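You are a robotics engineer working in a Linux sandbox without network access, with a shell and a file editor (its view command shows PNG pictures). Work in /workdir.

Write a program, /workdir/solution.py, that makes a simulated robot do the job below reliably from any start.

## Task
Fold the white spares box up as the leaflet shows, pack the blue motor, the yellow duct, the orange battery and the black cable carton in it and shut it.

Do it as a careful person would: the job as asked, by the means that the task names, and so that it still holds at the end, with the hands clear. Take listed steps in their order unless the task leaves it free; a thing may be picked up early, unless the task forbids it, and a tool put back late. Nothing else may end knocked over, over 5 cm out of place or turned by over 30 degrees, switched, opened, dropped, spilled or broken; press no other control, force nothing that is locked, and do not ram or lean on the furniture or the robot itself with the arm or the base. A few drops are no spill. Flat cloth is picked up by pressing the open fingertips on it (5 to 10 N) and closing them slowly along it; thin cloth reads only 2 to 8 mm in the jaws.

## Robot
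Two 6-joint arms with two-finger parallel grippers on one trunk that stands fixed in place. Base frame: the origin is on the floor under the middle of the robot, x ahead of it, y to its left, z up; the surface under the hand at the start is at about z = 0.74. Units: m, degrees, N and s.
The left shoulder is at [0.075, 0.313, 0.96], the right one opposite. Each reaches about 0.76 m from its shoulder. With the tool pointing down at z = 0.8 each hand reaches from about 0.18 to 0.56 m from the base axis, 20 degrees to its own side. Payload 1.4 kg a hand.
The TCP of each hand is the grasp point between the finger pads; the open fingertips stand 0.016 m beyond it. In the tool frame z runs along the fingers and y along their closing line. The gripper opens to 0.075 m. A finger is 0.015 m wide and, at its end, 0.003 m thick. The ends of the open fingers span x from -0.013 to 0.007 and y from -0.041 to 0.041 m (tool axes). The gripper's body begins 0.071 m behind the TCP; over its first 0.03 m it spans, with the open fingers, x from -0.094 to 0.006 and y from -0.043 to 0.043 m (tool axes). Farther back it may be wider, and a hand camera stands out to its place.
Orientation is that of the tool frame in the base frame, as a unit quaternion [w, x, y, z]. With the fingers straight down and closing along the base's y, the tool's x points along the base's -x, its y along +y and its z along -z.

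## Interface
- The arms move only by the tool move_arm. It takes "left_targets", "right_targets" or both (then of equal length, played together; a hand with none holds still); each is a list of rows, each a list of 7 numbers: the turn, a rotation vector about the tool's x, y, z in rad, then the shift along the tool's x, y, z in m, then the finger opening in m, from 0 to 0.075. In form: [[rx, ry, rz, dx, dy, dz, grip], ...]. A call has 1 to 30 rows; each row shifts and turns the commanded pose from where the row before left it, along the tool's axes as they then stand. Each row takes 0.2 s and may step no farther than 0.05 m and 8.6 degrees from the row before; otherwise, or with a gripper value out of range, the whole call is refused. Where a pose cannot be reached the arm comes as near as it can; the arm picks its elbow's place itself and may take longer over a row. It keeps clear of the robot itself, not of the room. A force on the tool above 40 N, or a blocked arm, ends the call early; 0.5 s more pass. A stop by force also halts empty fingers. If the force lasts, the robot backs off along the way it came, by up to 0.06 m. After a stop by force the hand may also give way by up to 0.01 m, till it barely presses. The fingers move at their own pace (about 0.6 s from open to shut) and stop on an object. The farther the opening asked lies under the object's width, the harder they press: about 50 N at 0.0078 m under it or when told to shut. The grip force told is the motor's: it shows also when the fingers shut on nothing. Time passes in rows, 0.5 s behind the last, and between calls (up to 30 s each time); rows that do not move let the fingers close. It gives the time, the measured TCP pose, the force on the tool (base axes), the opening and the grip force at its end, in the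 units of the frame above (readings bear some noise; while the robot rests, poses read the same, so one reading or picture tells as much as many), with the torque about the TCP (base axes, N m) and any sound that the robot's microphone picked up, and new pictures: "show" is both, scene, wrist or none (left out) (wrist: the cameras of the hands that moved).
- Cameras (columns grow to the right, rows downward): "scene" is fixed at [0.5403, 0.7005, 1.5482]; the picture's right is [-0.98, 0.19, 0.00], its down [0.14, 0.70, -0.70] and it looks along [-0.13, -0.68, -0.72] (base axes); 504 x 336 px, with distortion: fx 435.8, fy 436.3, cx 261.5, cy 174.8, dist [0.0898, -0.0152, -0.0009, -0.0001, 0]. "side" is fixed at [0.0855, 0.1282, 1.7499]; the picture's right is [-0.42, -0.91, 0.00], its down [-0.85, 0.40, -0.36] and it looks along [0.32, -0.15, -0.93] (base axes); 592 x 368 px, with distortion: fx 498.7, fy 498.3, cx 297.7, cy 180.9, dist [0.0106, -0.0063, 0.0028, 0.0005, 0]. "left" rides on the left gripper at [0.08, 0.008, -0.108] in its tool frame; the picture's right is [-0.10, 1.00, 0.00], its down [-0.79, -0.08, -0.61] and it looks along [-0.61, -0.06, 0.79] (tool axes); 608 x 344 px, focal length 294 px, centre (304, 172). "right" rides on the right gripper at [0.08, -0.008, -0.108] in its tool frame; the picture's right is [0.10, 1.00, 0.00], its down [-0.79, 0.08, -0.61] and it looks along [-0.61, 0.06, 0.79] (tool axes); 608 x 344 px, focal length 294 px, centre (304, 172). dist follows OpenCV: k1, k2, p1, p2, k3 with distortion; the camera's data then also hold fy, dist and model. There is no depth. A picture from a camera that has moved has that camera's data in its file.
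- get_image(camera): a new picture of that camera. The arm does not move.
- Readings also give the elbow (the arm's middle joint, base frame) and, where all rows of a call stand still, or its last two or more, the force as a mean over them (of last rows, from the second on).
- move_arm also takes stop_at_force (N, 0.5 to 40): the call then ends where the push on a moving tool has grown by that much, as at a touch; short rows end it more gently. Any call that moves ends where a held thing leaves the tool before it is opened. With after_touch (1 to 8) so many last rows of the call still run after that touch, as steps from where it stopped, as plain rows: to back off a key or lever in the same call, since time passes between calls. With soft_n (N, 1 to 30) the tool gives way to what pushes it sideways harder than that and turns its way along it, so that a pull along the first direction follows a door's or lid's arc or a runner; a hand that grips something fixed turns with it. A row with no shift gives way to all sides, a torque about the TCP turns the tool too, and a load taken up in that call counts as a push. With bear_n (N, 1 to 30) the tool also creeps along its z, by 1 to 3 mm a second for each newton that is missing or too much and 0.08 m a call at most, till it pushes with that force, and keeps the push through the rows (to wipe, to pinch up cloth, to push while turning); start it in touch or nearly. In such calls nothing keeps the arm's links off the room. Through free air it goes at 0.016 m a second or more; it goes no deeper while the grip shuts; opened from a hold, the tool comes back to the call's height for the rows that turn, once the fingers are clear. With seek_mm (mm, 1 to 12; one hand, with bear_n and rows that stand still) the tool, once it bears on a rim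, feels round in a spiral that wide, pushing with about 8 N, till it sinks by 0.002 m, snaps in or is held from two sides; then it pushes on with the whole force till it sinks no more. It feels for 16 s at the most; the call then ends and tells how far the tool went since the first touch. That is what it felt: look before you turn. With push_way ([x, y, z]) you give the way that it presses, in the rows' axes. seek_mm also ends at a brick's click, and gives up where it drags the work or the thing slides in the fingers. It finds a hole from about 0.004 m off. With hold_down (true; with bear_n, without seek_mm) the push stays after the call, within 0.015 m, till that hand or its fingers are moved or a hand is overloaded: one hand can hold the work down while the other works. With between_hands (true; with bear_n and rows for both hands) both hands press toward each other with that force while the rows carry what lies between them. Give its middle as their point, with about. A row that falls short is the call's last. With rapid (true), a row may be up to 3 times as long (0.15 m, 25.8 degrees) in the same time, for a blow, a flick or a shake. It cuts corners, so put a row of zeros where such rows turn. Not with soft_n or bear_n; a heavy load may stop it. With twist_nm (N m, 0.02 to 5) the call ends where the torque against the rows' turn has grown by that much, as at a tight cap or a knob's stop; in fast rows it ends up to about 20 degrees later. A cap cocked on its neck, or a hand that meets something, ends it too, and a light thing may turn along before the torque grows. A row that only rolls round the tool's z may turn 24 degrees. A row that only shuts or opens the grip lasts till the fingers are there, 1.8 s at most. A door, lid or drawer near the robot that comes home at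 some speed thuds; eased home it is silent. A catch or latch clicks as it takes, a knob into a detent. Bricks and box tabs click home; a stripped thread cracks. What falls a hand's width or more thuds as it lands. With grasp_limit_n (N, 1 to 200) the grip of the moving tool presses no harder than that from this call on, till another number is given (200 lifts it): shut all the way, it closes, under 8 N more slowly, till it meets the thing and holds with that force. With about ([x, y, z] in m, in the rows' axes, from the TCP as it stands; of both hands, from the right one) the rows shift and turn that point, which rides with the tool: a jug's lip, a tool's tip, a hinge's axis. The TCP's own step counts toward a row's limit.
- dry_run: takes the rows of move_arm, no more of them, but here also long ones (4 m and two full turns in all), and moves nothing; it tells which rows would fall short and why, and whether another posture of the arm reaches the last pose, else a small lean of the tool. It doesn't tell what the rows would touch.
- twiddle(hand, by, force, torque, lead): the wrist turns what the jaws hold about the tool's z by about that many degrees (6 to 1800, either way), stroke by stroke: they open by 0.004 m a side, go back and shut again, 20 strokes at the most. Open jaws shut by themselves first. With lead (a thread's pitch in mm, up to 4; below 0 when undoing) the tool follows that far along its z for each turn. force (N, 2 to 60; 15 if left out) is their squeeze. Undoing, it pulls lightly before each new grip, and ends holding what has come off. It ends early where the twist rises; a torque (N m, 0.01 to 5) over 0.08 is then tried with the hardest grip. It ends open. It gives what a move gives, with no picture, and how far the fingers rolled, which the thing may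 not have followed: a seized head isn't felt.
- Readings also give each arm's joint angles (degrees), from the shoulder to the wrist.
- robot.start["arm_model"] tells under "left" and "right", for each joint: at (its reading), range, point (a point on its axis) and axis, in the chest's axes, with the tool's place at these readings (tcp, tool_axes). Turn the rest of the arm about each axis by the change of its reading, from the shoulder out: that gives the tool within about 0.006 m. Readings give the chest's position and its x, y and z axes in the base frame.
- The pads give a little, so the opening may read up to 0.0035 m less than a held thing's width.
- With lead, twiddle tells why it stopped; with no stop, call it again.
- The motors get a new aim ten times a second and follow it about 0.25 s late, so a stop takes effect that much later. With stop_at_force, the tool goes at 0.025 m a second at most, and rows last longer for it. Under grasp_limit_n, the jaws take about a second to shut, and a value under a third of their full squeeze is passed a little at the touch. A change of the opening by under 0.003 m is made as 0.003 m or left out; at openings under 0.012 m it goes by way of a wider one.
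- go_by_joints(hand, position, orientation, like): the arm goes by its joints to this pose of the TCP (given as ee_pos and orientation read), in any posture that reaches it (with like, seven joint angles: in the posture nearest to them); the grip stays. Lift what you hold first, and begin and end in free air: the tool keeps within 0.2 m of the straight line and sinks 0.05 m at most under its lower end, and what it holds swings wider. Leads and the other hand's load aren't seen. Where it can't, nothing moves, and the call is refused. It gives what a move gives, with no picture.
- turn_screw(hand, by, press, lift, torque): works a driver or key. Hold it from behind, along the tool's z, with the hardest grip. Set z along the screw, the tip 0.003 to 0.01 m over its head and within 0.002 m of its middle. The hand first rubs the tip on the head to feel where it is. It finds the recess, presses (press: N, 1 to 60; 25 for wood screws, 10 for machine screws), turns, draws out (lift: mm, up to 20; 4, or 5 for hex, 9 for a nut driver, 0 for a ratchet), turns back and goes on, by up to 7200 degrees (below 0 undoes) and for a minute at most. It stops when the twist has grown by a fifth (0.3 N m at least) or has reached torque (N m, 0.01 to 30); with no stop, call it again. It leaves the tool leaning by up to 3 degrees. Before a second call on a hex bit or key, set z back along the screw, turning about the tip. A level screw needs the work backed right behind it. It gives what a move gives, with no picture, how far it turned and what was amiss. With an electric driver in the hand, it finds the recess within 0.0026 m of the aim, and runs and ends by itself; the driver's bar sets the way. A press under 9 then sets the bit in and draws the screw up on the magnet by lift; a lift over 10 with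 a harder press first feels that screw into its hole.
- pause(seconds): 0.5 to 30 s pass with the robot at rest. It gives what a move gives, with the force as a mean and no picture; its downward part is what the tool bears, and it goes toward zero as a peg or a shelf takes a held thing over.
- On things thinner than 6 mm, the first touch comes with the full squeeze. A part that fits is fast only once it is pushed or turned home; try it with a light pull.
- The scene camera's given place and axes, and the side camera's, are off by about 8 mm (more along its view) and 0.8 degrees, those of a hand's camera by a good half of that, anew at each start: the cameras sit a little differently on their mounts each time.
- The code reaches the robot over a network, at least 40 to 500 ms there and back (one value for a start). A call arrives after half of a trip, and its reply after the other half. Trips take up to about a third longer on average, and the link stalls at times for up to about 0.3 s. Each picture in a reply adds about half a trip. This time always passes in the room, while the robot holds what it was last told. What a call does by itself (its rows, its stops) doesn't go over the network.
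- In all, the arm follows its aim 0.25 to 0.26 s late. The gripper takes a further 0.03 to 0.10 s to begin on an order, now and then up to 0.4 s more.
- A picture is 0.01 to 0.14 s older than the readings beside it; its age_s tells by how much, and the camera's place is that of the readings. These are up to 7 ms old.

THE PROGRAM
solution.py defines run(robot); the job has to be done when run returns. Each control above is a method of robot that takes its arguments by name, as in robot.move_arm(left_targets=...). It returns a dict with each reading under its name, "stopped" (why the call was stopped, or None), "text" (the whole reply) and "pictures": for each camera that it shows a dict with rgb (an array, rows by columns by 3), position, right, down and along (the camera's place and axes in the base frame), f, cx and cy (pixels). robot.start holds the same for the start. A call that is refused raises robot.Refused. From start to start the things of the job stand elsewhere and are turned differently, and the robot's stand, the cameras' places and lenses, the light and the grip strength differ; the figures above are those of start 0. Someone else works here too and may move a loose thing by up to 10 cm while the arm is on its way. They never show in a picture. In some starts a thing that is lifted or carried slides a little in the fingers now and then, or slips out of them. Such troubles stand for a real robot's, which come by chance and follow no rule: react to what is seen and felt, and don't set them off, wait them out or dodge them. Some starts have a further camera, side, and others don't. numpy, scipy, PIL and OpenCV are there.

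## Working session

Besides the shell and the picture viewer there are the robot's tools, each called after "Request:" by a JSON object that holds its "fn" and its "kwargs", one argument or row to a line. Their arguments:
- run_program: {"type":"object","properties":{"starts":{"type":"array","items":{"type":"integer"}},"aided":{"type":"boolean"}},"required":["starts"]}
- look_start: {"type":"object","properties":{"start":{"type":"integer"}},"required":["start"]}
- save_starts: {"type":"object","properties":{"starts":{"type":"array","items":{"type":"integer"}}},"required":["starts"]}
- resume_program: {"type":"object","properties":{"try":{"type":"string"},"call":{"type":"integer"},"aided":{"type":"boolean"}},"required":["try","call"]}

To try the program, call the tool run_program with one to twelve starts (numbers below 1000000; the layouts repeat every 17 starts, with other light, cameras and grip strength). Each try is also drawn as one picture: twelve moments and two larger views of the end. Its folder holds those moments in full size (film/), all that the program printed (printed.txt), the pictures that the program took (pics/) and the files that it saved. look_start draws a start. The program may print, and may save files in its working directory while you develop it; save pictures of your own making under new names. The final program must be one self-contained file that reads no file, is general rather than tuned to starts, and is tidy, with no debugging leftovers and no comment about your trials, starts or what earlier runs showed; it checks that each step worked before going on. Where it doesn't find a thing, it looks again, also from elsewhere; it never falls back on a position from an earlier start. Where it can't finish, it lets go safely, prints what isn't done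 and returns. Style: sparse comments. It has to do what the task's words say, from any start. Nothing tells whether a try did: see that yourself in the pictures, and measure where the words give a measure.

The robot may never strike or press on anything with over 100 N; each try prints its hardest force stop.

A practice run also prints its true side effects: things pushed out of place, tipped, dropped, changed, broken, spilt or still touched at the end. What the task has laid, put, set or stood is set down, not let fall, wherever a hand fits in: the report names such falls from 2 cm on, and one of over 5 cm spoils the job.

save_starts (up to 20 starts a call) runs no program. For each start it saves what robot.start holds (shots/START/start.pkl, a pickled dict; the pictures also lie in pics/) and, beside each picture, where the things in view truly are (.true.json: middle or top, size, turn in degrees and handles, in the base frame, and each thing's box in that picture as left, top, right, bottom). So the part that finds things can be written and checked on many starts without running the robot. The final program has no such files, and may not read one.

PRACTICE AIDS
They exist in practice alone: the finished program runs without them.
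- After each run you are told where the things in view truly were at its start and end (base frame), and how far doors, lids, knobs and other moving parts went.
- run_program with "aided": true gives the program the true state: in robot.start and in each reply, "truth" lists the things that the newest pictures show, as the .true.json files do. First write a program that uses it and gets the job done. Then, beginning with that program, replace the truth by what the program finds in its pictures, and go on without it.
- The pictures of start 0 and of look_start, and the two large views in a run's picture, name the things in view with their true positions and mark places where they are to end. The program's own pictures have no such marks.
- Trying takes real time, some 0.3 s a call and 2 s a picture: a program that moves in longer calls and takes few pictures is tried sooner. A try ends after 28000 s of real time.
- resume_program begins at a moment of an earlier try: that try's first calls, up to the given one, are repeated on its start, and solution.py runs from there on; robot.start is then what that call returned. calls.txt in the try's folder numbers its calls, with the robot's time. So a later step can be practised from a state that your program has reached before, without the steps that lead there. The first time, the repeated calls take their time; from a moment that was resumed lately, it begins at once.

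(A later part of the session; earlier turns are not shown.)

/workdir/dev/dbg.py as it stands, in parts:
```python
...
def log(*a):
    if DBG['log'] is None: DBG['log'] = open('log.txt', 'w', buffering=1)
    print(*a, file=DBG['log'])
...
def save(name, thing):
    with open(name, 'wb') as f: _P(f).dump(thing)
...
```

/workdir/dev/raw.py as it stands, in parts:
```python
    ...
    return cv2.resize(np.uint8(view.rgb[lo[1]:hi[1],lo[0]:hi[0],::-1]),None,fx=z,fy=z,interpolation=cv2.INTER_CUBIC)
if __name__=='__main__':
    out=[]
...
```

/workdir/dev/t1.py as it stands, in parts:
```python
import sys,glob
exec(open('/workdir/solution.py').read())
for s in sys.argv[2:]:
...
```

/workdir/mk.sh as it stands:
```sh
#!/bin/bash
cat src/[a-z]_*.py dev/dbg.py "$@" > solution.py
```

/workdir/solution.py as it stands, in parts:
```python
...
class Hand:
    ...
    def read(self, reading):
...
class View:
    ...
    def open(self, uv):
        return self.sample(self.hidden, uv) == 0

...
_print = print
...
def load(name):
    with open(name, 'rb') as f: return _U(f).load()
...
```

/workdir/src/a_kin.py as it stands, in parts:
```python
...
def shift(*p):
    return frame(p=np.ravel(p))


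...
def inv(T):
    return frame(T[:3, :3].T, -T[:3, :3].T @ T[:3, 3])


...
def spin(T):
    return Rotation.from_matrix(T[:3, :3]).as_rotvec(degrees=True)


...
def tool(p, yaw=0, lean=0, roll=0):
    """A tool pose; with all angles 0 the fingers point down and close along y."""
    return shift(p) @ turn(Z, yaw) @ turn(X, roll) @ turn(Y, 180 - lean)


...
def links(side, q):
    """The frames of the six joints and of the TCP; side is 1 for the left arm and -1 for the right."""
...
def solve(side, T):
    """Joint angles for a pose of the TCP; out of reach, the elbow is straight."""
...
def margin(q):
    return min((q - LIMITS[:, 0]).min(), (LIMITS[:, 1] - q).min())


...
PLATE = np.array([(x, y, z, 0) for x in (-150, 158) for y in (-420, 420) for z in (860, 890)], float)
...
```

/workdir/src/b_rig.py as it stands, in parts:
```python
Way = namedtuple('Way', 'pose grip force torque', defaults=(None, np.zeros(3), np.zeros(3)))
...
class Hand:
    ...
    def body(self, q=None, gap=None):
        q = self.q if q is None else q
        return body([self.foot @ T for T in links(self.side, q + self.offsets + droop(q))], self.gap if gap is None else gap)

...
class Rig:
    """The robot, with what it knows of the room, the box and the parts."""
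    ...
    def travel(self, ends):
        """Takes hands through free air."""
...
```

```bash
cd /workdir && grep -h -B2 "short by\|blocked" runs/059_start{0,1,2,5,6,7,8,9,10,15}/log.txt | cut -c1-210 | grep -v "^--" | head -60; for s in 0 1 5 8 15; do grep -c "short by" runs/059_start$s/log.txt; done; ls runs/059_start8 | head -8; sed -n 200,203p runs/059_start8/calls.txt | cut -c1-300
```

```text
  537.3 roll in the front wall 1
  554.2 pressed [-10.4   1.2  -4.8]
  ! 556.9 left hand out of reach, approached as far as the arm can: row 10 (row 10: the arm would meet the other arm; short by 0.003 m and 2.0 degrees)
>> Trying to roll in the front wall: the arm fell short.
  ! 561.2 left hand out of reach, approached as far as the arm can: row 1 (row 1: the arm would meet the other arm; short by 0.005 m and 0.0 degrees)
  ! 562.3 right hand out of reach, approached as far as the arm can: row 2 (row 2: the arm would meet the other arm; short by 0.013 m and 3.0 degrees)
  ! 563.2 right hand out of reach, approached as far as the arm can: row 1 (row 1: the arm would meet the other arm; short by 0.012 m and 2.0 degrees)
  418.6 fold in the ears of the right side 1
  431.2 pressed [-3.5 -3.4  1.3]
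  ! 441.8 left hand out of reach, approached as far as the arm can: row 12 (row 12: the arm would meet the other arm; short by 0.003 m and 6.0 degrees)
  1055.2 push [  0.8 -57.9  65.3] [-4.5  6.5 32.5]
  ! stopped 1056.5 stopped in row 2 (left hand): the force on the tool passed its limit at 41 N (the readings are from after the stop); the
  ! 1059.3 left hand out of reach, approached as far as the arm can: row 11 (row 11: the arm would meet the other arm; short by 0.011 m and 3.0 degrees)
  ! stopped 1059.3 stopped in row 11 (left hand): the force on the tool passed its limit at 42 N (the readings are from after the stop); th
  ! 1062.2 left hand out of reach, approached as far as the arm can: row 11 (row 11: the arm would meet the other arm; short by 0.012 m and 3.0 degrees)
  ! stopped 1062.2 stopped in row 11 (left hand): the force on the tool passed its limit at 44 N (the readings are from after the stop); th
  ! 1065.1 left hand out of reach, approached as far as the arm can: row 11 (row 11: the arm would meet the other arm; short by 0.01 m and 2.0 degrees)
  1102.3 push [ 10.6 -80.3  79.8] [ -8.6 -33.   48.1]
  1103.7 push [  9.3 -79.8  71.8] [ -8.7 -32.3  47.5]
  ! 1105.2 left hand out of reach, approached as far as the arm can: row 2 (row 2: the arm would meet the other arm; short by 0.006 m and 1.0 degrees)
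  ! stopped 1105.2 stopped in row 2 (left hand): the arm was blocked (hand on the other arm); the commanded pose is now the measured one
  ! 1108.2 left hand out of reach, approached as far as the arm can: row 11 (row 11: the arm would meet the other arm; short by 0.012 m and 3.0 degrees)
  113.9 down [-7.9 -2.8 -3. ] 49.1
  116.7 parked blue motor [416.  356.    8.9]
  ! 125.7 right hand out of reach, approached as far as the arm can: row 1 (row 1: the arm would meet the robot's body; short by 0.004 m and 1.0 degrees)
  134.2 look [258.3  55.8 -72.2] share 0.96 off [0.3 0.2 0. ] 
  134.2 awkward (orange battery black cable carton)
  ! 151.2 right hand out of reach, approached as far as the arm can: row 1 (row 1: the arm would meet the robot's body; short by 0.005 m and 0.0 degrees)
  159.7 look [257.7  55.9 -72.2] share 0.96 off [ 0.  -0.3  0.1] 
  159.7 awkward (orange battery black cable carton)
  ! 174.8 right hand out of reach, approached as far as the arm can: row 1 (row 1: the arm would meet the robot's body; short by 0.009 m and 0.0 degrees)
  183.3 look [258.   55.8 -72.2] share 0.96 off [ 0.2 -0.1  0. ] 
  183.3 awkward (orange battery black cable carton)
  ! 198.2 right hand out of reach, approached as far as the arm can: row 1 (row 1: the arm would meet the robot's body; short by 0.007 m and 0.0 degrees)
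  206.7 look [258.2  55.8 -72.2] share 0.96 off [0.3 0.1 0.1] 
  206.7 awkward (orange battery black cable carton)
  ! 221.4 right hand out of reach, approached as far as the arm can: row 2 (row 2: the arm would meet the robot's body; short by 0.012 m and 0.0 degrees)
  229.9 look [258.2  55.7 -72.2] share 0.96 off [0.4 0.1 0. ] 
  229.9 awkward (orange battery black cable carton)
  ! 243.8 right hand out of reach, approached as far as the arm can: row 1 (row 1: the arm would meet the robot's body; short by 0.005 m and 0.0 degrees)
  252.3 look [257.8  55.2 -72.2] share 0.96 off [ 0.7 -0.5  0. ] 
  252.3 awkward (orange battery black cable carton)
  ! 267.8 right hand out of reach, approached as far as the arm can: row 1 (row 1: the arm would meet the robot's body; short by 0.005 m and 0.0 degrees)
  276.3 look [258.1  55.3 -72.2] share 0.96 off [ 0.7 -0.1  0.1] 
  276.3 awkward (orange battery black cable carton)
  ! 292.2 right hand out of reach, approached as far as the arm can: row 2 (row 2: the arm would meet the robot's body; short by 0.019 m and 0.0 degrees)
  300.7 look [258.   55.6 -72.2] share 0.96 off [ 0.4 -0.1  0. ] 
  300.7 awkward (orange battery black cable carton)
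  ! 315.3 right hand out of reach, approached as far as the arm can: row 1 (row 1: the arm would meet the robot's body; short by 0.008 m and 0.0 degrees)
  323.8 look [257.5  56.2 -72.2] share 0.96 off [-0.3 -0.4  0.1] 
  323.8 awkward (orange battery black cable carton)
  ! 339.4 right hand out of reach, approached as far as the arm can: row 2 (row 2: the arm would meet the robot's body; short by 0.02 m and 0.0 degrees)
  347.8 look [257.9  55.9 -72.2] share 0.96 off [ 0.1 -0.1  0.1] 
  347.8 awkward (orange battery black cable carton)
  ! 362.2 right hand out of reach, approached as far as the arm can: row 2 (row 2: the arm would meet the robot's body; short by 0.02 m and 0.0 degrees)
  370.6 look [258.   55.8 -72.2] share 0.96 off [ 0.3 -0.   0. ] 
  370.6 awkward (orange battery black cable carton)
  ! 385.4 right hand out of reach, approached as far as the arm can: row 2 (row 2: the arm would meet the robot's body; short by 0.018 m and 0.0 degrees)
  352.2 fold in the ears of the left side 0.71
  365.8 pressed [-3.6 -2.1  0.9]
4
6
12
11
2
calls.txt
film
film.png
log.txt
look_00144.9.pkl
look_00194.9.pkl
look_00223.8.pkl
look_00253.9.pkl
200 298.6 s move_arm
201 299.5 s move_arm
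202 302.7 s move_arm
203 305.6 s move_arm
```

```bash
cd /workdir && cat > dev/q2.py <<'EOF'
def run(robot):
    rig = Rig(robot); rig.reply = robot.start
    rng = np.random.default_rng(1)
    rig.travel({h: Way(tool((360, 230 * h.side, 850), 0, 5), 40) for h in rig.hands})
    def nominal(h, q, gap): return np.vstack(body(links(h.side, q), gap)[:6])
    def apart(a, b): return (np.linalg.norm(a[:, None, :3] - b[:, :3], axis=2) - a[:, 3:] - b[:, 3]).min()
    def plate(a): return (np.linalg.norm(np.maximum(PLATE[0, :3] - a[:, :3], a[:, :3] - PLATE[-1, :3]).clip(0), axis=1) - a[:, 3]).min()
    def rows(h, poses, gap):
        last, out = links(h.side, h.aim)[-1], []
        for T in poses:
            s = inv(last) @ T; last = T
            out.append([*map(float, np.radians(spin(s))), *map(float, s[:3, 3] / 1000), gap / 1000])
        return out
    def rand(h, x, y, z): return tool((x, y, z), rng.uniform(-110, 60) * h.side, rng.uniform(-30, 45), rng.uniform(-40, 40))
    data = []
    while len(data) < 700:
        gaps = {h: float(rng.choice([0, 25, 70])) for h in rig.hands}
        if len(data) % 2:
            x, y, z = rng.uniform(320, 470), rng.uniform(-60, 60), rng.uniform(740, 800)
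            T = {h: rand(h, x + rng.uniform(-70, 70), y, z + rng.uniform(0, 60)) for h in rig.hands}
            f = lambda d: {h: shift(0, d * h.side / 2, 0) @ T[h] for h in T}
            room = lambda P: apart(*(nominal(h, solve(h.side, P[h]), gaps[h]) for h in P))
            ds = np.arange(500, -50, -4.)
        else:
            h = rig.hands[rng.integers(2)]
            T = {h: rand(h, 0, rng.uniform(-60, 460) * h.side, rng.uniform(735, 860))}
            f = lambda d: {h: shift(d, 0, 0) @ T[h] for h in T}
            room = lambda P: plate(nominal(h, solve(h.side, P[h]), gaps[h]))
            ds = np.arange(430, 100, -4.)
        i = next((i for i in range(0, len(ds), 3) if room(f(ds[i])) < 75), None)
        if not i or i + 29 > len(ds): continue
        path = [f(d) for d in ds[i:i + 29]]
        Q = {h: [solve(h.side, P[h]) for P in path] for h in T}
        if min(margin(q) for h in Q for q in Q[h][:23]) < 2: continue
        if len(T) == 2 and min(plate(nominal(h, q, gaps[h])) for h in Q for q in Q[h][::7]) < 45: continue
        try: r = robot.dry_run(**{h.name + '_targets': rows(h, [P[h] for P in path], gaps[h]) for h in T})
        except robot.Refused as e: log('refused', e); data.append(None); continue
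        data.append(({h.side: (np.array(Q[h]), gaps[h]) for h in Q}, r['text']))
        if len(data) < 5: log(r['text'][:1500]); log(r.keys())
    save('probe.pkl', data)
EOF
./mk.sh dev/q2.py
```

```text
(no output)
```

Request:
{"fn": "run_program", "kwargs": {
  "starts": [3]
}}

```text
start 3: the program ran to its end; ended at 159 s after 701 calls; force stops 0; side effects: none; picture: runs/069_start3/film.png
truly, at the start (base frame, m): white spares box middle [0.431, 0.058, 0.741], turned -65.0 degrees; blue motor middle [0.549, 0.329, 0.754], turned -21.0 degrees; white spares box inside top [0.432, 0.059, 0.743], turned -65.0 degrees; yellow duct middle [0.364, 0.364, 0.753], turned -78.0 degrees; orange battery middle [0.472, -0.148, 0.75], turned 64.0 degrees; black cable carton middle [0.669, -0.094, 0.749], turned 158.0 degrees; white spares box left side middle [0.379, 0.169, 0.741], turned to 0.0 degrees (shut 90.0, open 0.0); white spares box left front ear middle [0.305, 0.135, 0.741], turned to -0.0 degrees (shut 90.0, open 0.0); white spares box left back ear middle [0.451, 0.202, 0.741], turned to 0.0 degrees (shut 90.0, open 0.0); white spares box front wall middle [0.358, 0.025, 0.741], turned to -0.0 degrees (shut 90.0, open 0.0); white spares box wall top middle [0.337, 0.015, 0.741], turned to -0.0 degrees (shut 90.0, open 0.0); white spares box left lid wing middle [0.525, 0.226, 0.741], turned to 0.0 degrees (shut 90.0, open 0.0); white spares box inner wall middle [0.316, 0.005, 0.741], turned to 0.0 degrees (shut 90.0, open 0.0); white spares box back wall middle [0.503, 0.092, 0.741], turned to -0.0 degrees (shut 90.0, open 0.0); white spares box lid middle [0.571, 0.124, 0.741], turned to -0.0 degrees (shut 90.0, open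 0.0); white spares box right side middle [0.482, -0.052, 0.741], turned to 0.0 degrees (shut 90.0, open 0.0)
truly, at the end (base frame, m): white spares box middle [0.431, 0.058, 0.741], turned -65.0 degrees; blue motor middle [0.549, 0.329, 0.754], turned -21.0 degrees; white spares box inside top [0.432, 0.059, 0.743], turned -65.0 degrees; yellow duct middle [0.364, 0.364, 0.753], turned -78.0 degrees; orange battery middle [0.472, -0.148, 0.75], turned 64.0 degrees; black cable carton middle [0.669, -0.094, 0.749], turned 158.0 degrees; white spares box left side middle [0.379, 0.169, 0.741], turned to 0.0 degrees (shut 90.0, open 0.0); white spares box left back ear middle [0.451, 0.202, 0.741], turned to 0.0 degrees (shut 90.0, open 0.0); white spares box left front ear middle [0.305, 0.135, 0.741], turned to -0.0 degrees (shut 90.0, open 0.0); white spares box right front ear middle [0.408, -0.086, 0.741], turned to -0.0 degrees (shut 90.0, open 0.0); white spares box left lid wing middle [0.525, 0.226, 0.741], turned to 0.0 degrees (shut 90.0, open 0.0); white spares box back wall middle [0.503, 0.092, 0.741], turned to -0.0 degrees (shut 90.0, open 0.0); white spares box front wall middle [0.358, 0.025, 0.741], turned to -0.0 degrees (shut 90.0, open 0.0); white spares box wall top middle [0.337, 0.015, 0.741], turned to -0.0 degrees (shut 90.0, open 0.0); white spares box right side middle [0.482, -0.052, 0.741], turned to 0.0 degrees (shut 90.0, open 0.0); white spares box inner wall middle [0.316, 0.005, 0.741], turned to 0.0 degrees (shut 90.0, open 0.0)
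truly, parts that move: white spares box left side turns from 90 (shut) to 0 (open) degrees: 0 at the start, 0 to 0 on the way, 0 at the end; white spares box left front ear turns from 90 (shut) to 0 (open) degrees: -0 at the start, -0 to -0 on the way, -0 at the end; white spares box left back ear turns from 90 (shut) to 0 (open) degrees: 0 at the start, 0 to 0 on the way, 0 at the end; white spares box front wall turns from 90 (shut) to 0 (open) degrees: -0 at the start, -0 to -0 on the way, -0 at the end; white spares box wall top turns from 90 (shut) to 0 (open) degrees: -0 at the start, -0 to -0 on the way, -0 at the end; white spares box left lid wing turns from 90 (shut) to 0 (open) degrees: 0 at the start, 0 to 0 on the way, 0 at the end; white spares box inner wall turns from 90 (shut) to 0 (open) degrees: 0 at the start, 0 to 0 on the way, 0 at the end; white spares box back wall turns from 90 (shut) to 0 (open) degrees: -0 at the start, -0 to -0 on the way, -0 at the end
```

```bash
cd /workdir; cut -c1-700 runs/069_*/log.txt | head -20
```

```text
right hand would fall short: row 17, 18, 19, 20, 21, 22, 23, 24, 25, 26, 27, 28, 29 (row 17: the arm would meet the robot's body; short by 0.005 m and 0.0 degrees; no clear posture reaches the last pose from here)
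dict_keys(['stopped', 'text', 'right hand would fall short', 'pictures'])
every row is in reach
dict_keys(['stopped', 'text', 'every row is in reach', 'pictures'])
every row is in reach
dict_keys(['stopped', 'text', 'every row is in reach', 'pictures'])
every row is in reach
dict_keys(['stopped', 'text', 'every row is in reach', 'pictures'])
```

```bash
cd /workdir && ./mk.sh && cat > dev/q3.py <<'EOF'
exec(open('/workdir/solution.py').read())
data=[d for d in pickle.load(open('/workdir/runs/069_start3/probe.pkl','rb')) if d]
names=['f1','f2','palm','wrist','cam','fore','upper']
def parts(side,q,gap): return body(links(side,q),gap)
def apart(a, b): return (np.linalg.norm(a[:, None, :3] - b[:, :3], axis=2) - a[:, 3:] - b[:, 3]).min()
def plate(a): return (np.linalg.norm(np.maximum(PLATE[0, :3] - a[:, :3], a[:, :3] - PLATE[-1, :3]).clip(0), axis=1) - a[:, 3]).min()
from collections import defaultdict, Counter
S=[]
for Q,text in data:
    m=sorted((int(r),why) for r,why in re.findall(r'\(row (\d+): ([^;]*);',text))
    S.append((Q,m[0][0]-1 if m else None,m[0][1] if m else 'free'))
if __name__=='__main__':
    _print(Counter((len(Q),why,i==0) for Q,i,why in S))
    R=defaultdict(list)
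    for Q,i,why in S:
        if i==0 or not ('meet' in why or why=='free'): continue
        k=28 if i is None else i
        P={s:parts(s,q[k],g) for s,(q,g) in Q.items()}
        if len(Q)==2:
            if 'body' in why: continue
            d,a,b=min((apart(a,b),*sorted((i,j))) for i,a in enumerate(P[1]) for j,b in enumerate(P[-1]))
            R[(why[-9:],names[a].replace('2','1'),names[b].replace('2','1'))].append(d)
        else:
            d,a=min((plate(a),i) for i,a in enumerate(list(P.values())[0][:6]))
            R[(why[-9:],names[a])].append(d)
    for k in sorted(R): _print(k,len(R[k]),np.percentile(R[k],[0,10,50,90,100]))
EOF
python3 dev/q3.py
```

```text
Traceback (most recent call last):
  File "/workdir/dev/q3.py", line 2, in <module>
    data=[d for d in pickle.load(open('/workdir/runs/069_start3/probe.pkl','rb')) if d]
                     ~~~~~~~~~~~^^^^^^^^^^^^^^^^^^^^^^^^^^^^^^^^^^^^^^^^^^^^^^^^^
_pickle.UnpicklingError: A load persistent id instruction was encountered, but no persistent_load function was specified.
```

```bash
cd /workdir && sed -i "s#pickle.load(open('/workdir/runs/069_start3/probe.pkl','rb'))#load('/workdir/runs/069_start3/probe.pkl')#" dev/q3.py && python3 dev/q3.py
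```

```text
Counter({(2, 'free', False): 349, (1, "the arm would meet the robot's body", False): 259, (1, 'free', False): 85, (1, 'the arm would meet the other arm', True): 3, (2, "the arm can't take that pose from this posture", False): 1, (1, 'joint 6 at its end (1 is at the shoulder)', False): 1, (1, 'joint 3 at its end (1 is at the shoulder)', False): 1, (1, "the arm would meet the robot's body", True): 1})
('free', 'cam') 67 [-19.  -19.  -13.1  15.2  39.7]
('free', 'cam', 'cam') 9 [-29.4 -21.2  -6.3   4.6  13.9]
('free', 'f1') 4 [-9.7 -6.7  3.7 18.6 23.5]
('free', 'f1', 'cam') 5 [-18.9 -18.2 -16.1  -5.8  -4.6]
('free', 'f1', 'f1') 31 [-21.2 -17.9 -12.5   6.2  19.5]
('free', 'f1', 'palm') 65 [-27.8 -22.8 -18.4  -3.5  23.4]
('free', 'f1', 'wrist') 3 [-38.7 -35.4 -22.2 -18.3 -17.3]
('free', 'f2') 3 [-5.3 -3.9  1.7 16.8 20.5]
('free', 'fore', 'fore') 2 [-35.  -32.1 -20.3  -8.4  -5.5]
('free', 'palm') 7 [-11.1  -9.    5.9  20.6  34.3]
('free', 'palm', 'cam') 25 [-26.4 -23.6 -13.3  -1.    9.3]
('free', 'palm', 'palm') 28 [-28.2 -25.4 -17.7  -3.9  19.5]
('free', 'palm', 'wrist') 37 [-38.5 -35.3 -19.8  -0.4  18.9]
('free', 'wrist') 4 [-20.2 -18.6 -14.4  -4.8  -0.9]
('free', 'wrist', 'cam') 24 [-24.1 -20.8  -9.    1.   15.6]
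('free', 'wrist', 'fore') 24 [-46.9 -41.4 -27.5  -9.3   1.7]
('free', 'wrist', 'wrist') 96 [-53.5 -46.1 -30.2 -16.3  12.5]
("ot's body", 'cam') 121 [-19.  -15.9   2.6  28.4  49.3]
("ot's body", 'f1') 42 [-14.  -10.4  12.8  20.6  26.4]
("ot's body", 'f2') 34 [-14.  -12.5   6.3  18.7  24.2]
("ot's body", 'fore') 1 [-27. -27. -27. -27. -27.]
("ot's body", 'palm') 48 [-16.5  -8.4   6.6  26.9  41.3]
("ot's body", 'wrist') 13 [-27.5 -14.5  15.3  31.7  65.8]
```

```bash
cd /workdir && cat > dev/q4.py <<'EOF'
__name__='x'; exec(open('/workdir/dev/q3.py').read())
free=[];hit=[]
for Q,i,why in S:
    if len(Q)>1 or i==0: continue
    (s,(q,g)),=Q.items()
    if 'body' in why: hit.append(np.vstack(parts(s,q[i],g)[:6])*[1,s,1,1]); free.append(np.vstack(parts(s,q[i-1],g)[:6])*[1,s,1,1])
    elif why=='free': free.append(np.vstack(parts(s,q[-1],g)[:6])*[1,s,1,1])
free=np.array(free);hit=np.array(hit); np.savez('/workdir/dev/probe.npz',free=free,hit=hit)
ys=np.arange(-40,520,30); zs=np.arange(1040,720,-20); B=free.reshape(-1,4)
_print('    ',*[f'{y:4d}' for y in ys])
for z in zs:
    row=[]
    for y in ys:
        d2=B[:,3]**2-(np.abs(B[:,1]-y)-12).clip(0)**2-(np.abs(B[:,2]-z)-6).clip(0)**2
        row.append((B[d2>0,0]-np.sqrt(d2[d2>0])).min(initial=999))
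    _print(f'{z:4d}',*[f'{v:4.0f}' if v<260 else '   .' for v in row])
EOF
python3 dev/q4.py
```

```text
      -40  -10   20   50   80  110  140  170  200  230  260  290  320  350  380  410  440  470  500
1040  124  102   93   90   91   77   76   88   66   53   39   40   43   99   99  113  136  144  127
1020  118  104   95   96   90   88   87   99   72   65   64   66   95  102  102  117  142  151  162
1000  115  106  106   94   91   90   94   98   88   86   90  120  113  101  101  111  118  159  157
 980  108   93   95   97   98  101  108  100   98  113  146  112  109  106  106   91   92  120  117
 960   97   85   84  105  101  101  116  107  111  120  133  109  107  105  102   90   91   70   71
 940   96   88   87  104  106  105  105  105  109  108  109  119  111  106  101   94   95   72   73
 920  111  105  109  113  109  104  104  104  106  105  111  113  107  113  116  103  108  103  110
 900  114  115  119  113  109  109  111  111  110  108  113  113  109  116  110  112  105  101  105
 880  111  111  126  114  111  113  114  112  111  114  110  112  113  113  112  116  117   95   98
 860  122  119  148  127  112  116  121  126  130  123  111  111  115  119  122  116  108   93  100
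 840  150  147  150  151  148  148  146  145  146  146  148  155  154  146  151  146  107   94  109
 820  160  156  150  152  153  153  154  149  145  147  149  146  148  148  152  156   99   90  173
 800  161  150  148  150  156  154  153  150  148  150  159  150  149  146  154  160  116   95   97
 780  159  144  142  148  160  139  150  152  133  135  166  155  150  152  151  170  160   98  100
 760  171  134  132  145  166  132  150  154  132  134  164  164  164  149  160  165  186  216    .
 740  176  154  126  161  171  142  162  150  160  170  181  182  169  170  170  161  206    .    .
```

View /workdir/start0/pics/000_scene.png

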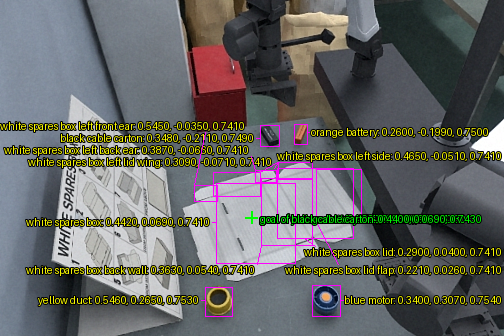

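```bash
cd /workdir; ls; wc -l src/*.py; cat mk.sh; cat src/a_kin.py
```

```text
bak
dev
log.txt
mk.sh
old
pics
runs
shots
solution.py
src
start0
v
  163 src/a_kin.py
  346 src/b_rig.py
  127 src/c_box.py
  160 src/d_eye.py
  153 src/e_room.py
  214 src/f_survey.py
  529 src/g_skills.py
  254 src/h_job.py
 1946 total
#!/bin/bash
cat src/[a-z]_*.py dev/dbg.py "$@" > solution.py
"""Folds the spares box, packs it and shuts it. Lengths are in mm, angles in degrees, forces in N."""
import re
from collections import namedtuple
from contextlib import suppress
from copy import copy
from functools import partial

import cv2
import numpy as np
from scipy.ndimage import map_coordinates
from scipy.optimize import least_squares, minimize
from scipy.signal import find_peaks
from scipy.spatial.transform import Rotation

X, Y, Z = np.eye(3)
TABLE = 740.0


class Trouble(Exception):
    pass


class Cramped(Trouble):
    pass


# ---- frames ----

def frame(R=None, p=(0, 0, 0)):
    T = np.eye(4)
    T[:3, 3] = p
    if R is not None:
        T[:3, :3] = R
    return T


def shift(*p):
    return frame(p=np.ravel(p))


def turn(axis, angle, about=(0, 0, 0)):
    x, y, z = np.asarray(axis, float) * np.radians(angle)
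    a = np.sqrt(x * x + y * y + z * z) + 1e-12
    K = np.array([[0, -z, y], [z, 0, -x], [-y, x, 0]]) / a
    R = np.eye(3) + np.sin(a) * K + (1 - np.cos(a)) * K @ K
    return frame(R, about - R @ about)


def inv(T):
    return frame(T[:3, :3].T, -T[:3, :3].T @ T[:3, 3])


def at(T, points):
    return np.asarray(points, float) @ T[:3, :3].T + T[:3, 3]


def spin(T):
    return Rotation.from_matrix(T[:3, :3]).as_rotvec(degrees=True)


def nudge(v):
    return shift(v[:3]) @ turn(v[3:6], 1)


def blend(A, B, t):
    return frame((A @ turn(spin(inv(A) @ B), t))[:3, :3], A[:3, 3] + t * (B[:3, 3] - A[:3, 3]))


def unit(v):
    return np.asarray(v, float) / (np.linalg.norm(v) + 1e-12)


def heading(v):
    return np.degrees(np.arctan2(v[1], v[0]))


def wrap(angle, period=360):
    return (angle + period / 2) % period - period / 2


def cos(angle):
    return np.cos(np.radians(angle))


def sin(angle):
    return np.sin(np.radians(angle))


def tool(p, yaw=0, lean=0, roll=0):
    """A tool pose; with all angles 0 the fingers point down and close along y."""
    return shift(p) @ turn(Z, yaw) @ turn(X, roll) @ turn(Y, 180 - lean)


# ---- the arms ----

LIMITS = np.array([[-148, 173], [-88, 118], [18, 175], [-88, 88], [2, 178], [-118, 118.]])
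STIFFNESS = np.radians([80e3, 80e3, 80e3, 10e3, 10e3, 10e3])
STICK = np.array([0.46, 0.85, 0.62, 0.42, 0.42, 0.4])
BACKLASH = np.array([0.17, 0, 0, 0, 0, 0])
SHOULDER = np.array([60., -300, 960])
UPPER, FORE, FORE_BEND = 264, np.hypot(60, 245), heading([245, 60])
WRIST_TO_TCP = np.array([44, 0, 166.4])
TCP_TO_TIP = np.array([-3., 0, 16])
JOINTS = [(SHOULDER, Z), ((20, 0, 0), Y), ((0, 0, UPPER), Y), ((-60, 0, 245), Y), ((0, 0, 74), X), ((0, 0, 0), Z)]
ZERO = np.array([0, 0, 0, 0, 90, 0])


def links(side, q):
    """The frames of the six joints and of the TCP; side is 1 for the left arm and -1 for the right."""
    frames = [np.eye(4)]
    for (offset, axis), angle in zip(JOINTS, q - ZERO):
        frames.append(frames[-1] @ shift(offset) @ turn(axis, angle))
    frames.append(frames[-1] @ shift(WRIST_TO_TCP))
    mirror = np.diag([1., -side, 1, 1])
    return [mirror @ T @ mirror for T in frames[1:]]


def solve(side, T):
    """Joint angles for a pose of the TCP; out of reach, the elbow is straight."""
    mirror = np.diag([1., -side, 1, 1])
    T = mirror @ T @ mirror
    w = at(T, -WRIST_TO_TCP) - SHOULDER
    M = turn(Z, -heading(w)) @ T
    pitch = heading([M[2, 2], M[0, 2]]) % 360
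    out, up = np.hypot(w[0], w[1]) - 20 - 74 * sin(pitch), w[2] - 74 * cos(pitch)
    bend = np.degrees(np.arccos(np.clip((out ** 2 + up ** 2 - UPPER ** 2 - FORE ** 2) / (2 * UPPER * FORE), -1, 1)))
    lift = heading([up, out]) - heading([UPPER + FORE * cos(bend), FORE * sin(bend)])
    return np.array([heading(w), lift, bend + FORE_BEND, pitch - lift - bend - FORE_BEND,
                     np.degrees(np.arccos(np.clip(M[1, 2], -1, 1))), heading([M[1, 1], M[1, 0]])])


def droop(q):
    """How far the wrist hangs off what its motors tell."""
    return np.array([0, 0, 0, sin(q[1:4].sum()), 1.05 * cos(q[4]), 0])


def margin(q):
    return min((q - LIMITS[:, 0]).min(), (LIMITS[:, 1] - q).min())


def jacobian(side, q):
    frames = links(side, q)
    tip = at(frames[-1], TCP_TO_TIP)
    axes = np.array([T[:3, :3] @ (axis * [-side, 1, -side]) for T, (_, axis) in zip(frames, JOINTS)])
    arms = tip - np.array([T[:3, 3] for T in frames[:6]])
    return np.c_[np.cross(axes, arms), axes].T


FINGER = np.array([(x, r, z, r) for z, r, xs in ((12, 4, (-5, 2)), (2, 4, (-18, -8, 2)), (-12, 7, (-29, -15, -1)),
                                                 (-28, 10, (-41, -22, -4)), (-48, 14, (-66, -37, -8))) for x in xs], float)
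PALM = np.array([(x, y, -75, 17) for x in (-78, -55, -33, -10) for y in (-32, -11, 11, 32)], float)
WRIST = np.array([(-44, 0, z, 33) for z in (-110, -140, -170, -205)], float)
CAMERA = np.array([(20, 0, -105, 9), (40, 0, -105, 9), (60, 0, -105, 9), (83, 0, -115, 19)], float)
PLATE = np.array([(x, y, z, 0) for x in (-150, 158) for y in (-420, 420) for z in (860, 890)], float)


def body(frames, gap):
    """The arm as clusters of balls (x, y, z, radius): two fingers, palm, wrist, camera, forearm and upper arm."""
    finger = FINGER + [0, gap / 2, 0, 0]
    parts = [np.c_[at(frames[-1], balls[:, :3]), balls[:, 3]] for balls in (finger, finger * [1, -1, 1, 1], PALM, WRIST, CAMERA)]
    parts[3] = np.r_[parts[3], [(*at(frames[3], (-62, 0, 70)), 36)]]
    return parts + [np.c_[np.linspace(frames[i][:3, 3], frames[i + 1][:3, 3], 6), np.linspace(*radii, 6)]
                    for i, radii in ((2, (62, 42)), (1, (55, 55)))]
```

```bash
cd /workdir; cat src/b_rig.py
```

```text
Way = namedtuple('Way', 'pose grip force torque', defaults=(None, np.zeros(3), np.zeros(3)))


def as_way(way):
    return way if isinstance(way, Way) else Way(way)


def up(way, height, grip=None):
    way = as_way(way)
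    return Way(shift(0, 0, height) @ way.pose, way.grip if grip is None else grip)


def play(force):
    """How far the readings run ahead of a loaded fingertip."""
    return np.array([2.2, 2.2, 0.7]) * force / np.hypot(np.linalg.norm(force), 2.5) + np.array([0.28, 0.28, 0.1]) * force


class Hand:
    """One arm. Its poses are those of the point between the fingertips, as it truly lies."""

    def __init__(self, name, reading):
        self.name = name
        self.side = 1 if name == 'left' else -1
        self.shoulder = SHOULDER * [1, -self.side, 1]
        self.aim = None
        self.read(reading)
        self.mount = inv(links(self.side, self.q)[-1] @ shift(TCP_TO_TIP)) @ lens(reading['pictures'][name])
        self.correct(np.zeros(18))
        self.load = np.zeros((0, 4))
        self.grip = min(self.gap, 75)
        self.rest()

    def read(self, reading):
        w, *xyz = reading[self.name + '_orientation']
        R = Rotation.from_quat([*xyz, w]).as_matrix()
        self.q = self.motors = solve(self.side, frame(R, 1000 * np.array(reading[self.name + '_ee_pos'])))
        if self.aim is not None:
            self.q = self.motors - BACKLASH * np.tanh((self.aim - self.motors) / 0.12)
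        self.gap = 1000 * reading[self.name + '_finger_gap']
        self.force = np.array(reading[self.name + '_force'])

    def correct(self, errors):
        """Takes in the joints' offsets and how far the arm's foot and the camera lie off their places."""
        self.offsets = errors[:6] + (0.3, 1.3, 0, 0, 0.3, 0)
        self.foot = shift(self.shoulder) @ nudge(errors[6:12] + (0, 0, 0, 0, -1.1, 0)) @ shift(-self.shoulder)
        self.camera = self.mount @ nudge(errors[12:])

    def rest(self):
        self.aim = self.motors.copy()
        self.goal = Way(self.pose(), self.grip)

    def pose(self, q=None):
        q = self.q if q is None else q
        return self.foot @ links(self.side, q + self.offsets + droop(q))[-1] @ shift(TCP_TO_TIP)

    def eye(self, q=None):
        return self.pose(q) @ self.camera

    def body(self, q=None, gap=None):
        q = self.q if q is None else q
        return body([self.foot @ T for T in links(self.side, q + self.offsets + droop(q))], self.gap if gap is None else gap)

    def joints(self, pose):
        q = solve(self.side, inv(self.foot) @ pose @ shift(-TCP_TO_TIP)) - self.offsets
        return q - droop(q - droop(q))

    def slack(self, way):
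        q = self.joints(way.pose)
        return min(margin(q), margin(q + self.bias(way, q)) + 2) if way.force.any() else margin(q)

    def nearest(self, pose):
        """Joint angles that come near a pose, be it in reach or not."""
        for lean in range(0, 45, 3):
            along = np.cross(pose[:3, 3] - self.shoulder, Z)
            q = self.joints(turn(unit(along), lean, pose[:3, 3]) @ pose)
            if q[2] > LIMITS[2, 0] + 4 and q[3] < LIMITS[3, 1] - 2:
                break
        return np.clip(q, LIMITS[:, 0] + 1.5, LIMITS[:, 1] - 1.5)

    def bias(self, way, q):
        """How far the soft joints' aims must lie off q to press as the way asks."""
        J = jacobian(self.side, q)
        return J.T @ np.r_[way.force, way.torque] / STIFFNESS + np.degrees(np.linalg.solve(J, np.r_[play(way.force), 0, 0, 0]))

    def touch(self, point=(0, 0, 0)):
        """Where a point of the fingertips lies under the present load."""
        return at(self.pose(), point) - play(self.push())

    def push(self):
        """The force that the fingertips put on the world, from how far the joints have given way."""
        J = jacobian(self.side, self.q)[:3].T / (STIFFNESS * STICK)[:, None]
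        return np.linalg.lstsq(J, (self.aim - self.q) / STICK, rcond=None)[0]

    def lead(self, ways):
        """Joint aims that run ahead of the ways by what the joints' friction holds back."""
        last = self.joints(self.goal.pose)
        ahead = np.clip(self.aim - last - self.bias(self.goal, last), -1.5 * STICK, 1.5 * STICK)
        aims = []
        for way in ways:
            q = self.joints(way.pose)
            ahead += np.clip(np.abs(q - last) / 0.25, 0, 1) * (np.sign(q - last) * STICK - ahead)
            aims.append(q + ahead + self.bias(way, q))
            last = q
        return aims

    def trimmed(self):
        """The joint aim that should take out the present error in free air."""
        error = self.joints(self.goal.pose) - self.q
        sign = np.sign(error)
        ahead = sign * np.clip(sign * (self.aim - self.q), 0.8 * STICK, 2.5 * STICK)
        return np.where(np.abs(error) > 0.08, self.q + error + ahead, self.aim)

    def step(self, aim):
        return inv(links(self.side, self.aim)[-1]) @ links(self.side, aim)[-1]

    def row(self, aim, grip):
        aim = np.clip(aim, LIMITS[:, 0] + 0.1, LIMITS[:, 1] - 0.1)
        step, self.aim, self.grip = self.step(aim), aim, grip
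        return [round(float(v), 7) for v in (*np.radians(spin(step)), *step[:3, 3] / 1000, np.clip(grip, 0, 75) / 1000)]


class Rig:
    """The robot, with what it knows of the room, the box and the parts."""

    def __init__(self, robot):
        self.robot = robot
        self.left, self.right = self.hands = [Hand(name, robot.start) for name in ('left', 'right')]
        self.eyes = {name: lens(picture) for name, picture in robot.start['pictures'].items() if name not in ('left', 'right')}
        self.room = self.box = None
        self.parts, self.packed, self.held = {}, {}, None
        self.stage, self.tidy = 0, False
        self.doubt, self.fixed, self.heard = (), (), ''
        self.rehearsing, self.ease, self.swept = False, 1, []

    def other(self, hand):
        return self.left if hand is self.right else self.right

    def facing(self, crease):
        """The hand on whose side a panel lies."""
        return self.left if crease[1, 1] > 0 else self.right

    def take(self, reply):
        for hand in self.hands:
            hand.read(reply)
        self.heard += ' '.join(re.findall(r'heard.*', reply['text']))
        self.reply = reply
        debug(self)
        return reply

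    def pause(self, seconds):
        if not self.rehearsing:
            self.take(self.robot.pause(seconds=seconds))

    def view(self, name, picture=None):
        picture = picture or self.robot.get_image(camera=name)['pictures'][name]
        hand = next((h for h in self.hands if h.name == name), None)
        view = View(name, picture, hand.eye() if hand else self.eyes[name])
        view.hand, view.q = hand, hand and hand.q
        view.arms = [(h, h.q, h.gap) for h in self.hands]
        view.hide()
        return view

    def send(self, steps, jolts=0, **options):
        """Plays steps of {hand: (joint aim, grip)}. A stop drops both hands' aims; after a jolt they are taken up again."""
        while steps:
            moving = list(steps[0])
            rows, sent = {h: [] for h in moving}, [{h: (h.aim, h.grip) for h in self.hands}]
            while steps and len(sent) <= 30 and list(steps[0]) == moving:
                gone = [h.step(steps[0][h][0]) for h in moving]
                parts = 1 + int(max(max(np.linalg.norm(T[:3, 3]) / 48, np.linalg.norm(spin(T)) / 8.3) for T in gone))
                step = steps.pop(0) if parts == 1 else {h: (h.aim + (q - h.aim) / parts, g) for h, (q, g) in steps[0].items()}
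                for h in moving:
                    rows[h].append(h.row(*step[h]))
                sent.append(sent[-1] | step)
            try:
                reply = self.take(self.robot.move_arm(**{h.name + '_targets': rows[h] for h in moving}, show='none', **options))
            except self.robot.Refused as refusal:
                for h in moving:
                    h.aim, h.grip = sent[0][h]
                raise Trouble(str(refusal))
            if reply['stopped'] or 'short by' in reply['text']:
                row = re.search(r'row (\d+)', reply['stopped'] or '')
                if not (row and jolts):
                    for hand in self.hands if reply['stopped'] else moving:
                        hand.rest()
                    raise Trouble(reply['stopped'] or 'the arm fell short')
                jolts -= 1
                for hand in self.hands:
                    hand.aim = hand.motors
                row = int(row[1])
                steps = [{h: (h.aim + t * (q - h.aim), g) for h, (q, g) in sent[row - 1].items()}
                         for t in np.linspace(0, 1, 11)[1:]] + sent[row:] + steps

    def move(self, paths, speed=120):
        """Plays ways for one hand or, in step, for both."""
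        ways = {h: [h.goal] for h in paths}
        for step in zip(*paths.values()):
            ends, count = dict(zip(paths, map(as_way, step))), 1
            for h, b in ends.items():
                a = ways[h][-1]
                b = ends[h] = b._replace(grip=a.grip if b.grip is None else b.grip)
                gone = inv(a.pose) @ b.pose
                far = np.linalg.norm(gone[:3, 3]) + 2.5 * np.linalg.norm(b.force - a.force)
                count = max(count, far / (0.2 * speed), abs(b.grip - a.grip) / max(0.2 * speed, 12),
                            np.linalg.norm(spin(gone)) / min(7, 0.12 * speed))
            count = int(np.ceil(count / (6 if self.rehearsing else 1) - 0.05))
            for h, b in ends.items():
                a = ways[h][-1]
                ways[h] += [Way(blend(a.pose, b.pose, t), *(u + t * (v - u) for u, v in zip(a[1:], b[1:])))
                            for t in np.arange(1, count + 1) / count]
        for h, path in ways.items():
            self.need(min(map(h.slack, path[1:])) / 5, f'the {h.name} hand cannot reach so far')
        if self.rehearsing:
            for step in list(zip(*ways.values()))[1:]:
                self.imagine(dict(zip(paths, step)))
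        else:
            aims = [zip(h.lead(path[1:]), [way.grip for way in path[1:]]) for h, path in ways.items()]
            pressing = any(way.force.any() or way.torque.any() for path in ways.values() for way in path)
            self.send([dict(zip(paths, step)) for step in zip(*aims)], jolts=3 if pressing else 0)
        for h in paths:
            h.goal = ways[h][-1]

    def settle(self, *hands, within=1.5):
        for _ in range(0 if self.rehearsing else 4):
            off = [h for h in hands if np.linalg.norm((h.pose() - h.goal.pose)[:3, 3]) > within]
            if off:
                self.send([{h: (h.trimmed(), h.grip) for h in off}])

    def squeeze(self, hand, grip, limit=200):
        if not self.rehearsing:
            self.send([{hand: (hand.aim, grip)}], jolts=3, grasp_limit_n=limit)
        hand.goal = hand.goal._replace(grip=grip)

    def clearance(self, postures, working=False):
        """The least room round hands in these (joint angles, opening); working fingers may touch the box and the table."""
        bodies = {h: np.vstack(h.body(*postures.get(h, ()))[:6]) for h in self.hands}
        a, b = bodies.values()
        gaps = [(np.linalg.norm(a[:, None, :3] - b[:, :3], axis=2) - a[:, 3:] - b[:, 3]).min() + 8]
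        for h in postures:
            balls = np.r_[np.c_[at(h.pose(postures[h][0]), h.load[:, :3]), h.load[:, 3]], bodies[h]]
            gaps.append(self.room_round(balls))
            balls = balls[len(h.load) + 2 * len(FINGER):] if working else balls
            heights = balls[:, 2] - TABLE - (0 if self.room else 70)
            if self.box:
                heights = np.minimum(heights, self.box.distance(balls[:, :3], self.doubt if working else ()))
            gaps.append((heights - balls[:, 3]).min())
        return min(gaps)

    def room_round(self, balls):
        points = balls[:, :3]
        apart = [np.linalg.norm(np.maximum(PLATE[0, :3] - points, points - PLATE[-1, :3]).clip(0), axis=1)]
        apart += [thing.distance(points) for name, thing in [('', self.room), *self.parts.items()] if thing and name != self.held]
        if self.rehearsing:
            self.swept = [*self.swept, balls[balls[:, 2] - balls[:, 3] < TABLE + 40]]
        return (np.min(apart, axis=0) - balls[:, 3]).min()

    def need(self, ease, what):
        """Ease is 1 for ample room and 0 for none; a rehearsal asks for some to spare."""
        self.ease = min(self.ease, ease)
        if ease < (0.2 if self.rehearsing else 0):
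            raise Trouble(what)

    def expect(self, fact, what):
        if not (fact or self.rehearsing):
            raise Trouble(what)

    def imagine(self, ways):
        for h, way in ways.items():
            h.q = h.aim = h.joints(way.pose)
            h.gap = way.grip
            self.need(way.pose[2, 3] > TABLE + 6 or self.room.bears(way.pose[:3, 3]), 'a finger would miss the table')
        self.need(self.clearance({h: (h.q, h.gap) for h in ways}, working=True) / 15, 'an arm would come too near something')

    def rehearse(self, skill, *how):
        """Goes through a skill in thought only; gives its ease and what it would sweep over."""
        kept = [(thing, copy(vars(thing))) for thing in (self, *self.hands)]
        self.rehearsing, self.ease, self.swept = True, 1, []
        self.parts, self.packed = copy(self.parts), copy(self.packed)
        try:
            skill(self, *how)
            return self.ease, self.swept
        except Trouble as trouble:
            WHY.append(str(trouble))
            return 0, self.swept
        finally:
            for thing, state in kept:
                vars(thing).update(state)

    def choose(self, skill, ways):
        """The first way in which a skill would go with ease, else the easiest, else None."""
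        best, most, wanted = None, 0, 0.85
        for how in ways:
            ease = self.rehearse(skill, *how)[0]
            if ease > most:
                best, most = how, ease
            wanted -= 0.05 if ease else 0.005 * bool(most)
            if most >= wanted:
                break
        return best

    def do(self, skill, ways=((),)):
        how = self.choose(skill, ways)
        if how is None:
            raise Trouble(f'there is no room to {skill.__name__.replace("_", " ")}')
        skill(self, *how)

    def route(self, ends, height):
        """Joint angles and openings that take the hands up to a height, over and down to their ends, if all is clear."""
        corners = {}
        for h, end in ends.items():
            high = [h.nearest(up(T, TABLE + height - T[2, 3]).pose) if T[2, 3] < TABLE + height else h.joints(T)
                    for T in (h.goal.pose, end.pose)]
            grips = 2 * [h.goal.grip] + 2 * [h.goal.grip if end.grip is None else end.grip]
            corners[h] = np.c_[[h.joints(h.goal.pose), *high, h.joints(end.pose)], grips]
        path = [{h: c[0] for h, c in corners.items()}]
        for leg in range(3):
            gone = [inv(h.pose(c[leg, :6])) @ h.pose(c[leg + 1, :6]) for h, c in corners.items()]
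            count = max(max(np.linalg.norm(T[:3, 3]) / 40, np.linalg.norm(spin(T)) / 6.3) for T in gone)
            count = 2 * int(np.ceil(count - 0.02) + (leg == 1))
            path += [{h: c[leg] + (c[leg + 1] - c[leg]) * (i + 1) / count for h, c in corners.items()} for i in range(count)]
        room = lambda i: self.clearance({h: (v[:6], v[6]) for h, v in path[i].items()})
        first, last = room(0), room(-1)
        for i in np.random.default_rng(0).permutation(len(path)):
            if room(i) < min(12, first - 2 + 3 * i, last - 2 + 3 * (len(path) - 1 - i)):
                return None
        return {h: [Way(h.pose(step[h][:6]), step[h][6]) for step in path[2::2]] for h in ends}

    def travel(self, ends):
        """Takes hands through free air."""
        ends = {h: as_way(end) for h, end in ends.items()}
        for h, end in ends.items():
            self.need(h.slack(end) / 5, f'the {h.name} hand cannot reach so far')
        if self.rehearsing:
            self.imagine({h: end._replace(grip=h.goal.grip if end.grip is None else end.grip) for h, end in ends.items()})
            for h, end in ends.items():
                h.goal = Way(end.pose, h.gap)
            return
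        for height in (0, 66, 80, 100, 130, 160, 200, 240, 280):
            route = self.route(ends, height)
            if route:
                return self.move(route, 240)
        if len(ends) == 1:
            raise Trouble('there is no free way for the hand')
        for h in sorted(ends, key=lambda h: h.side * (h.goal.pose - ends[h].pose)[1, 3]):
            self.travel({h: ends[h]})
```

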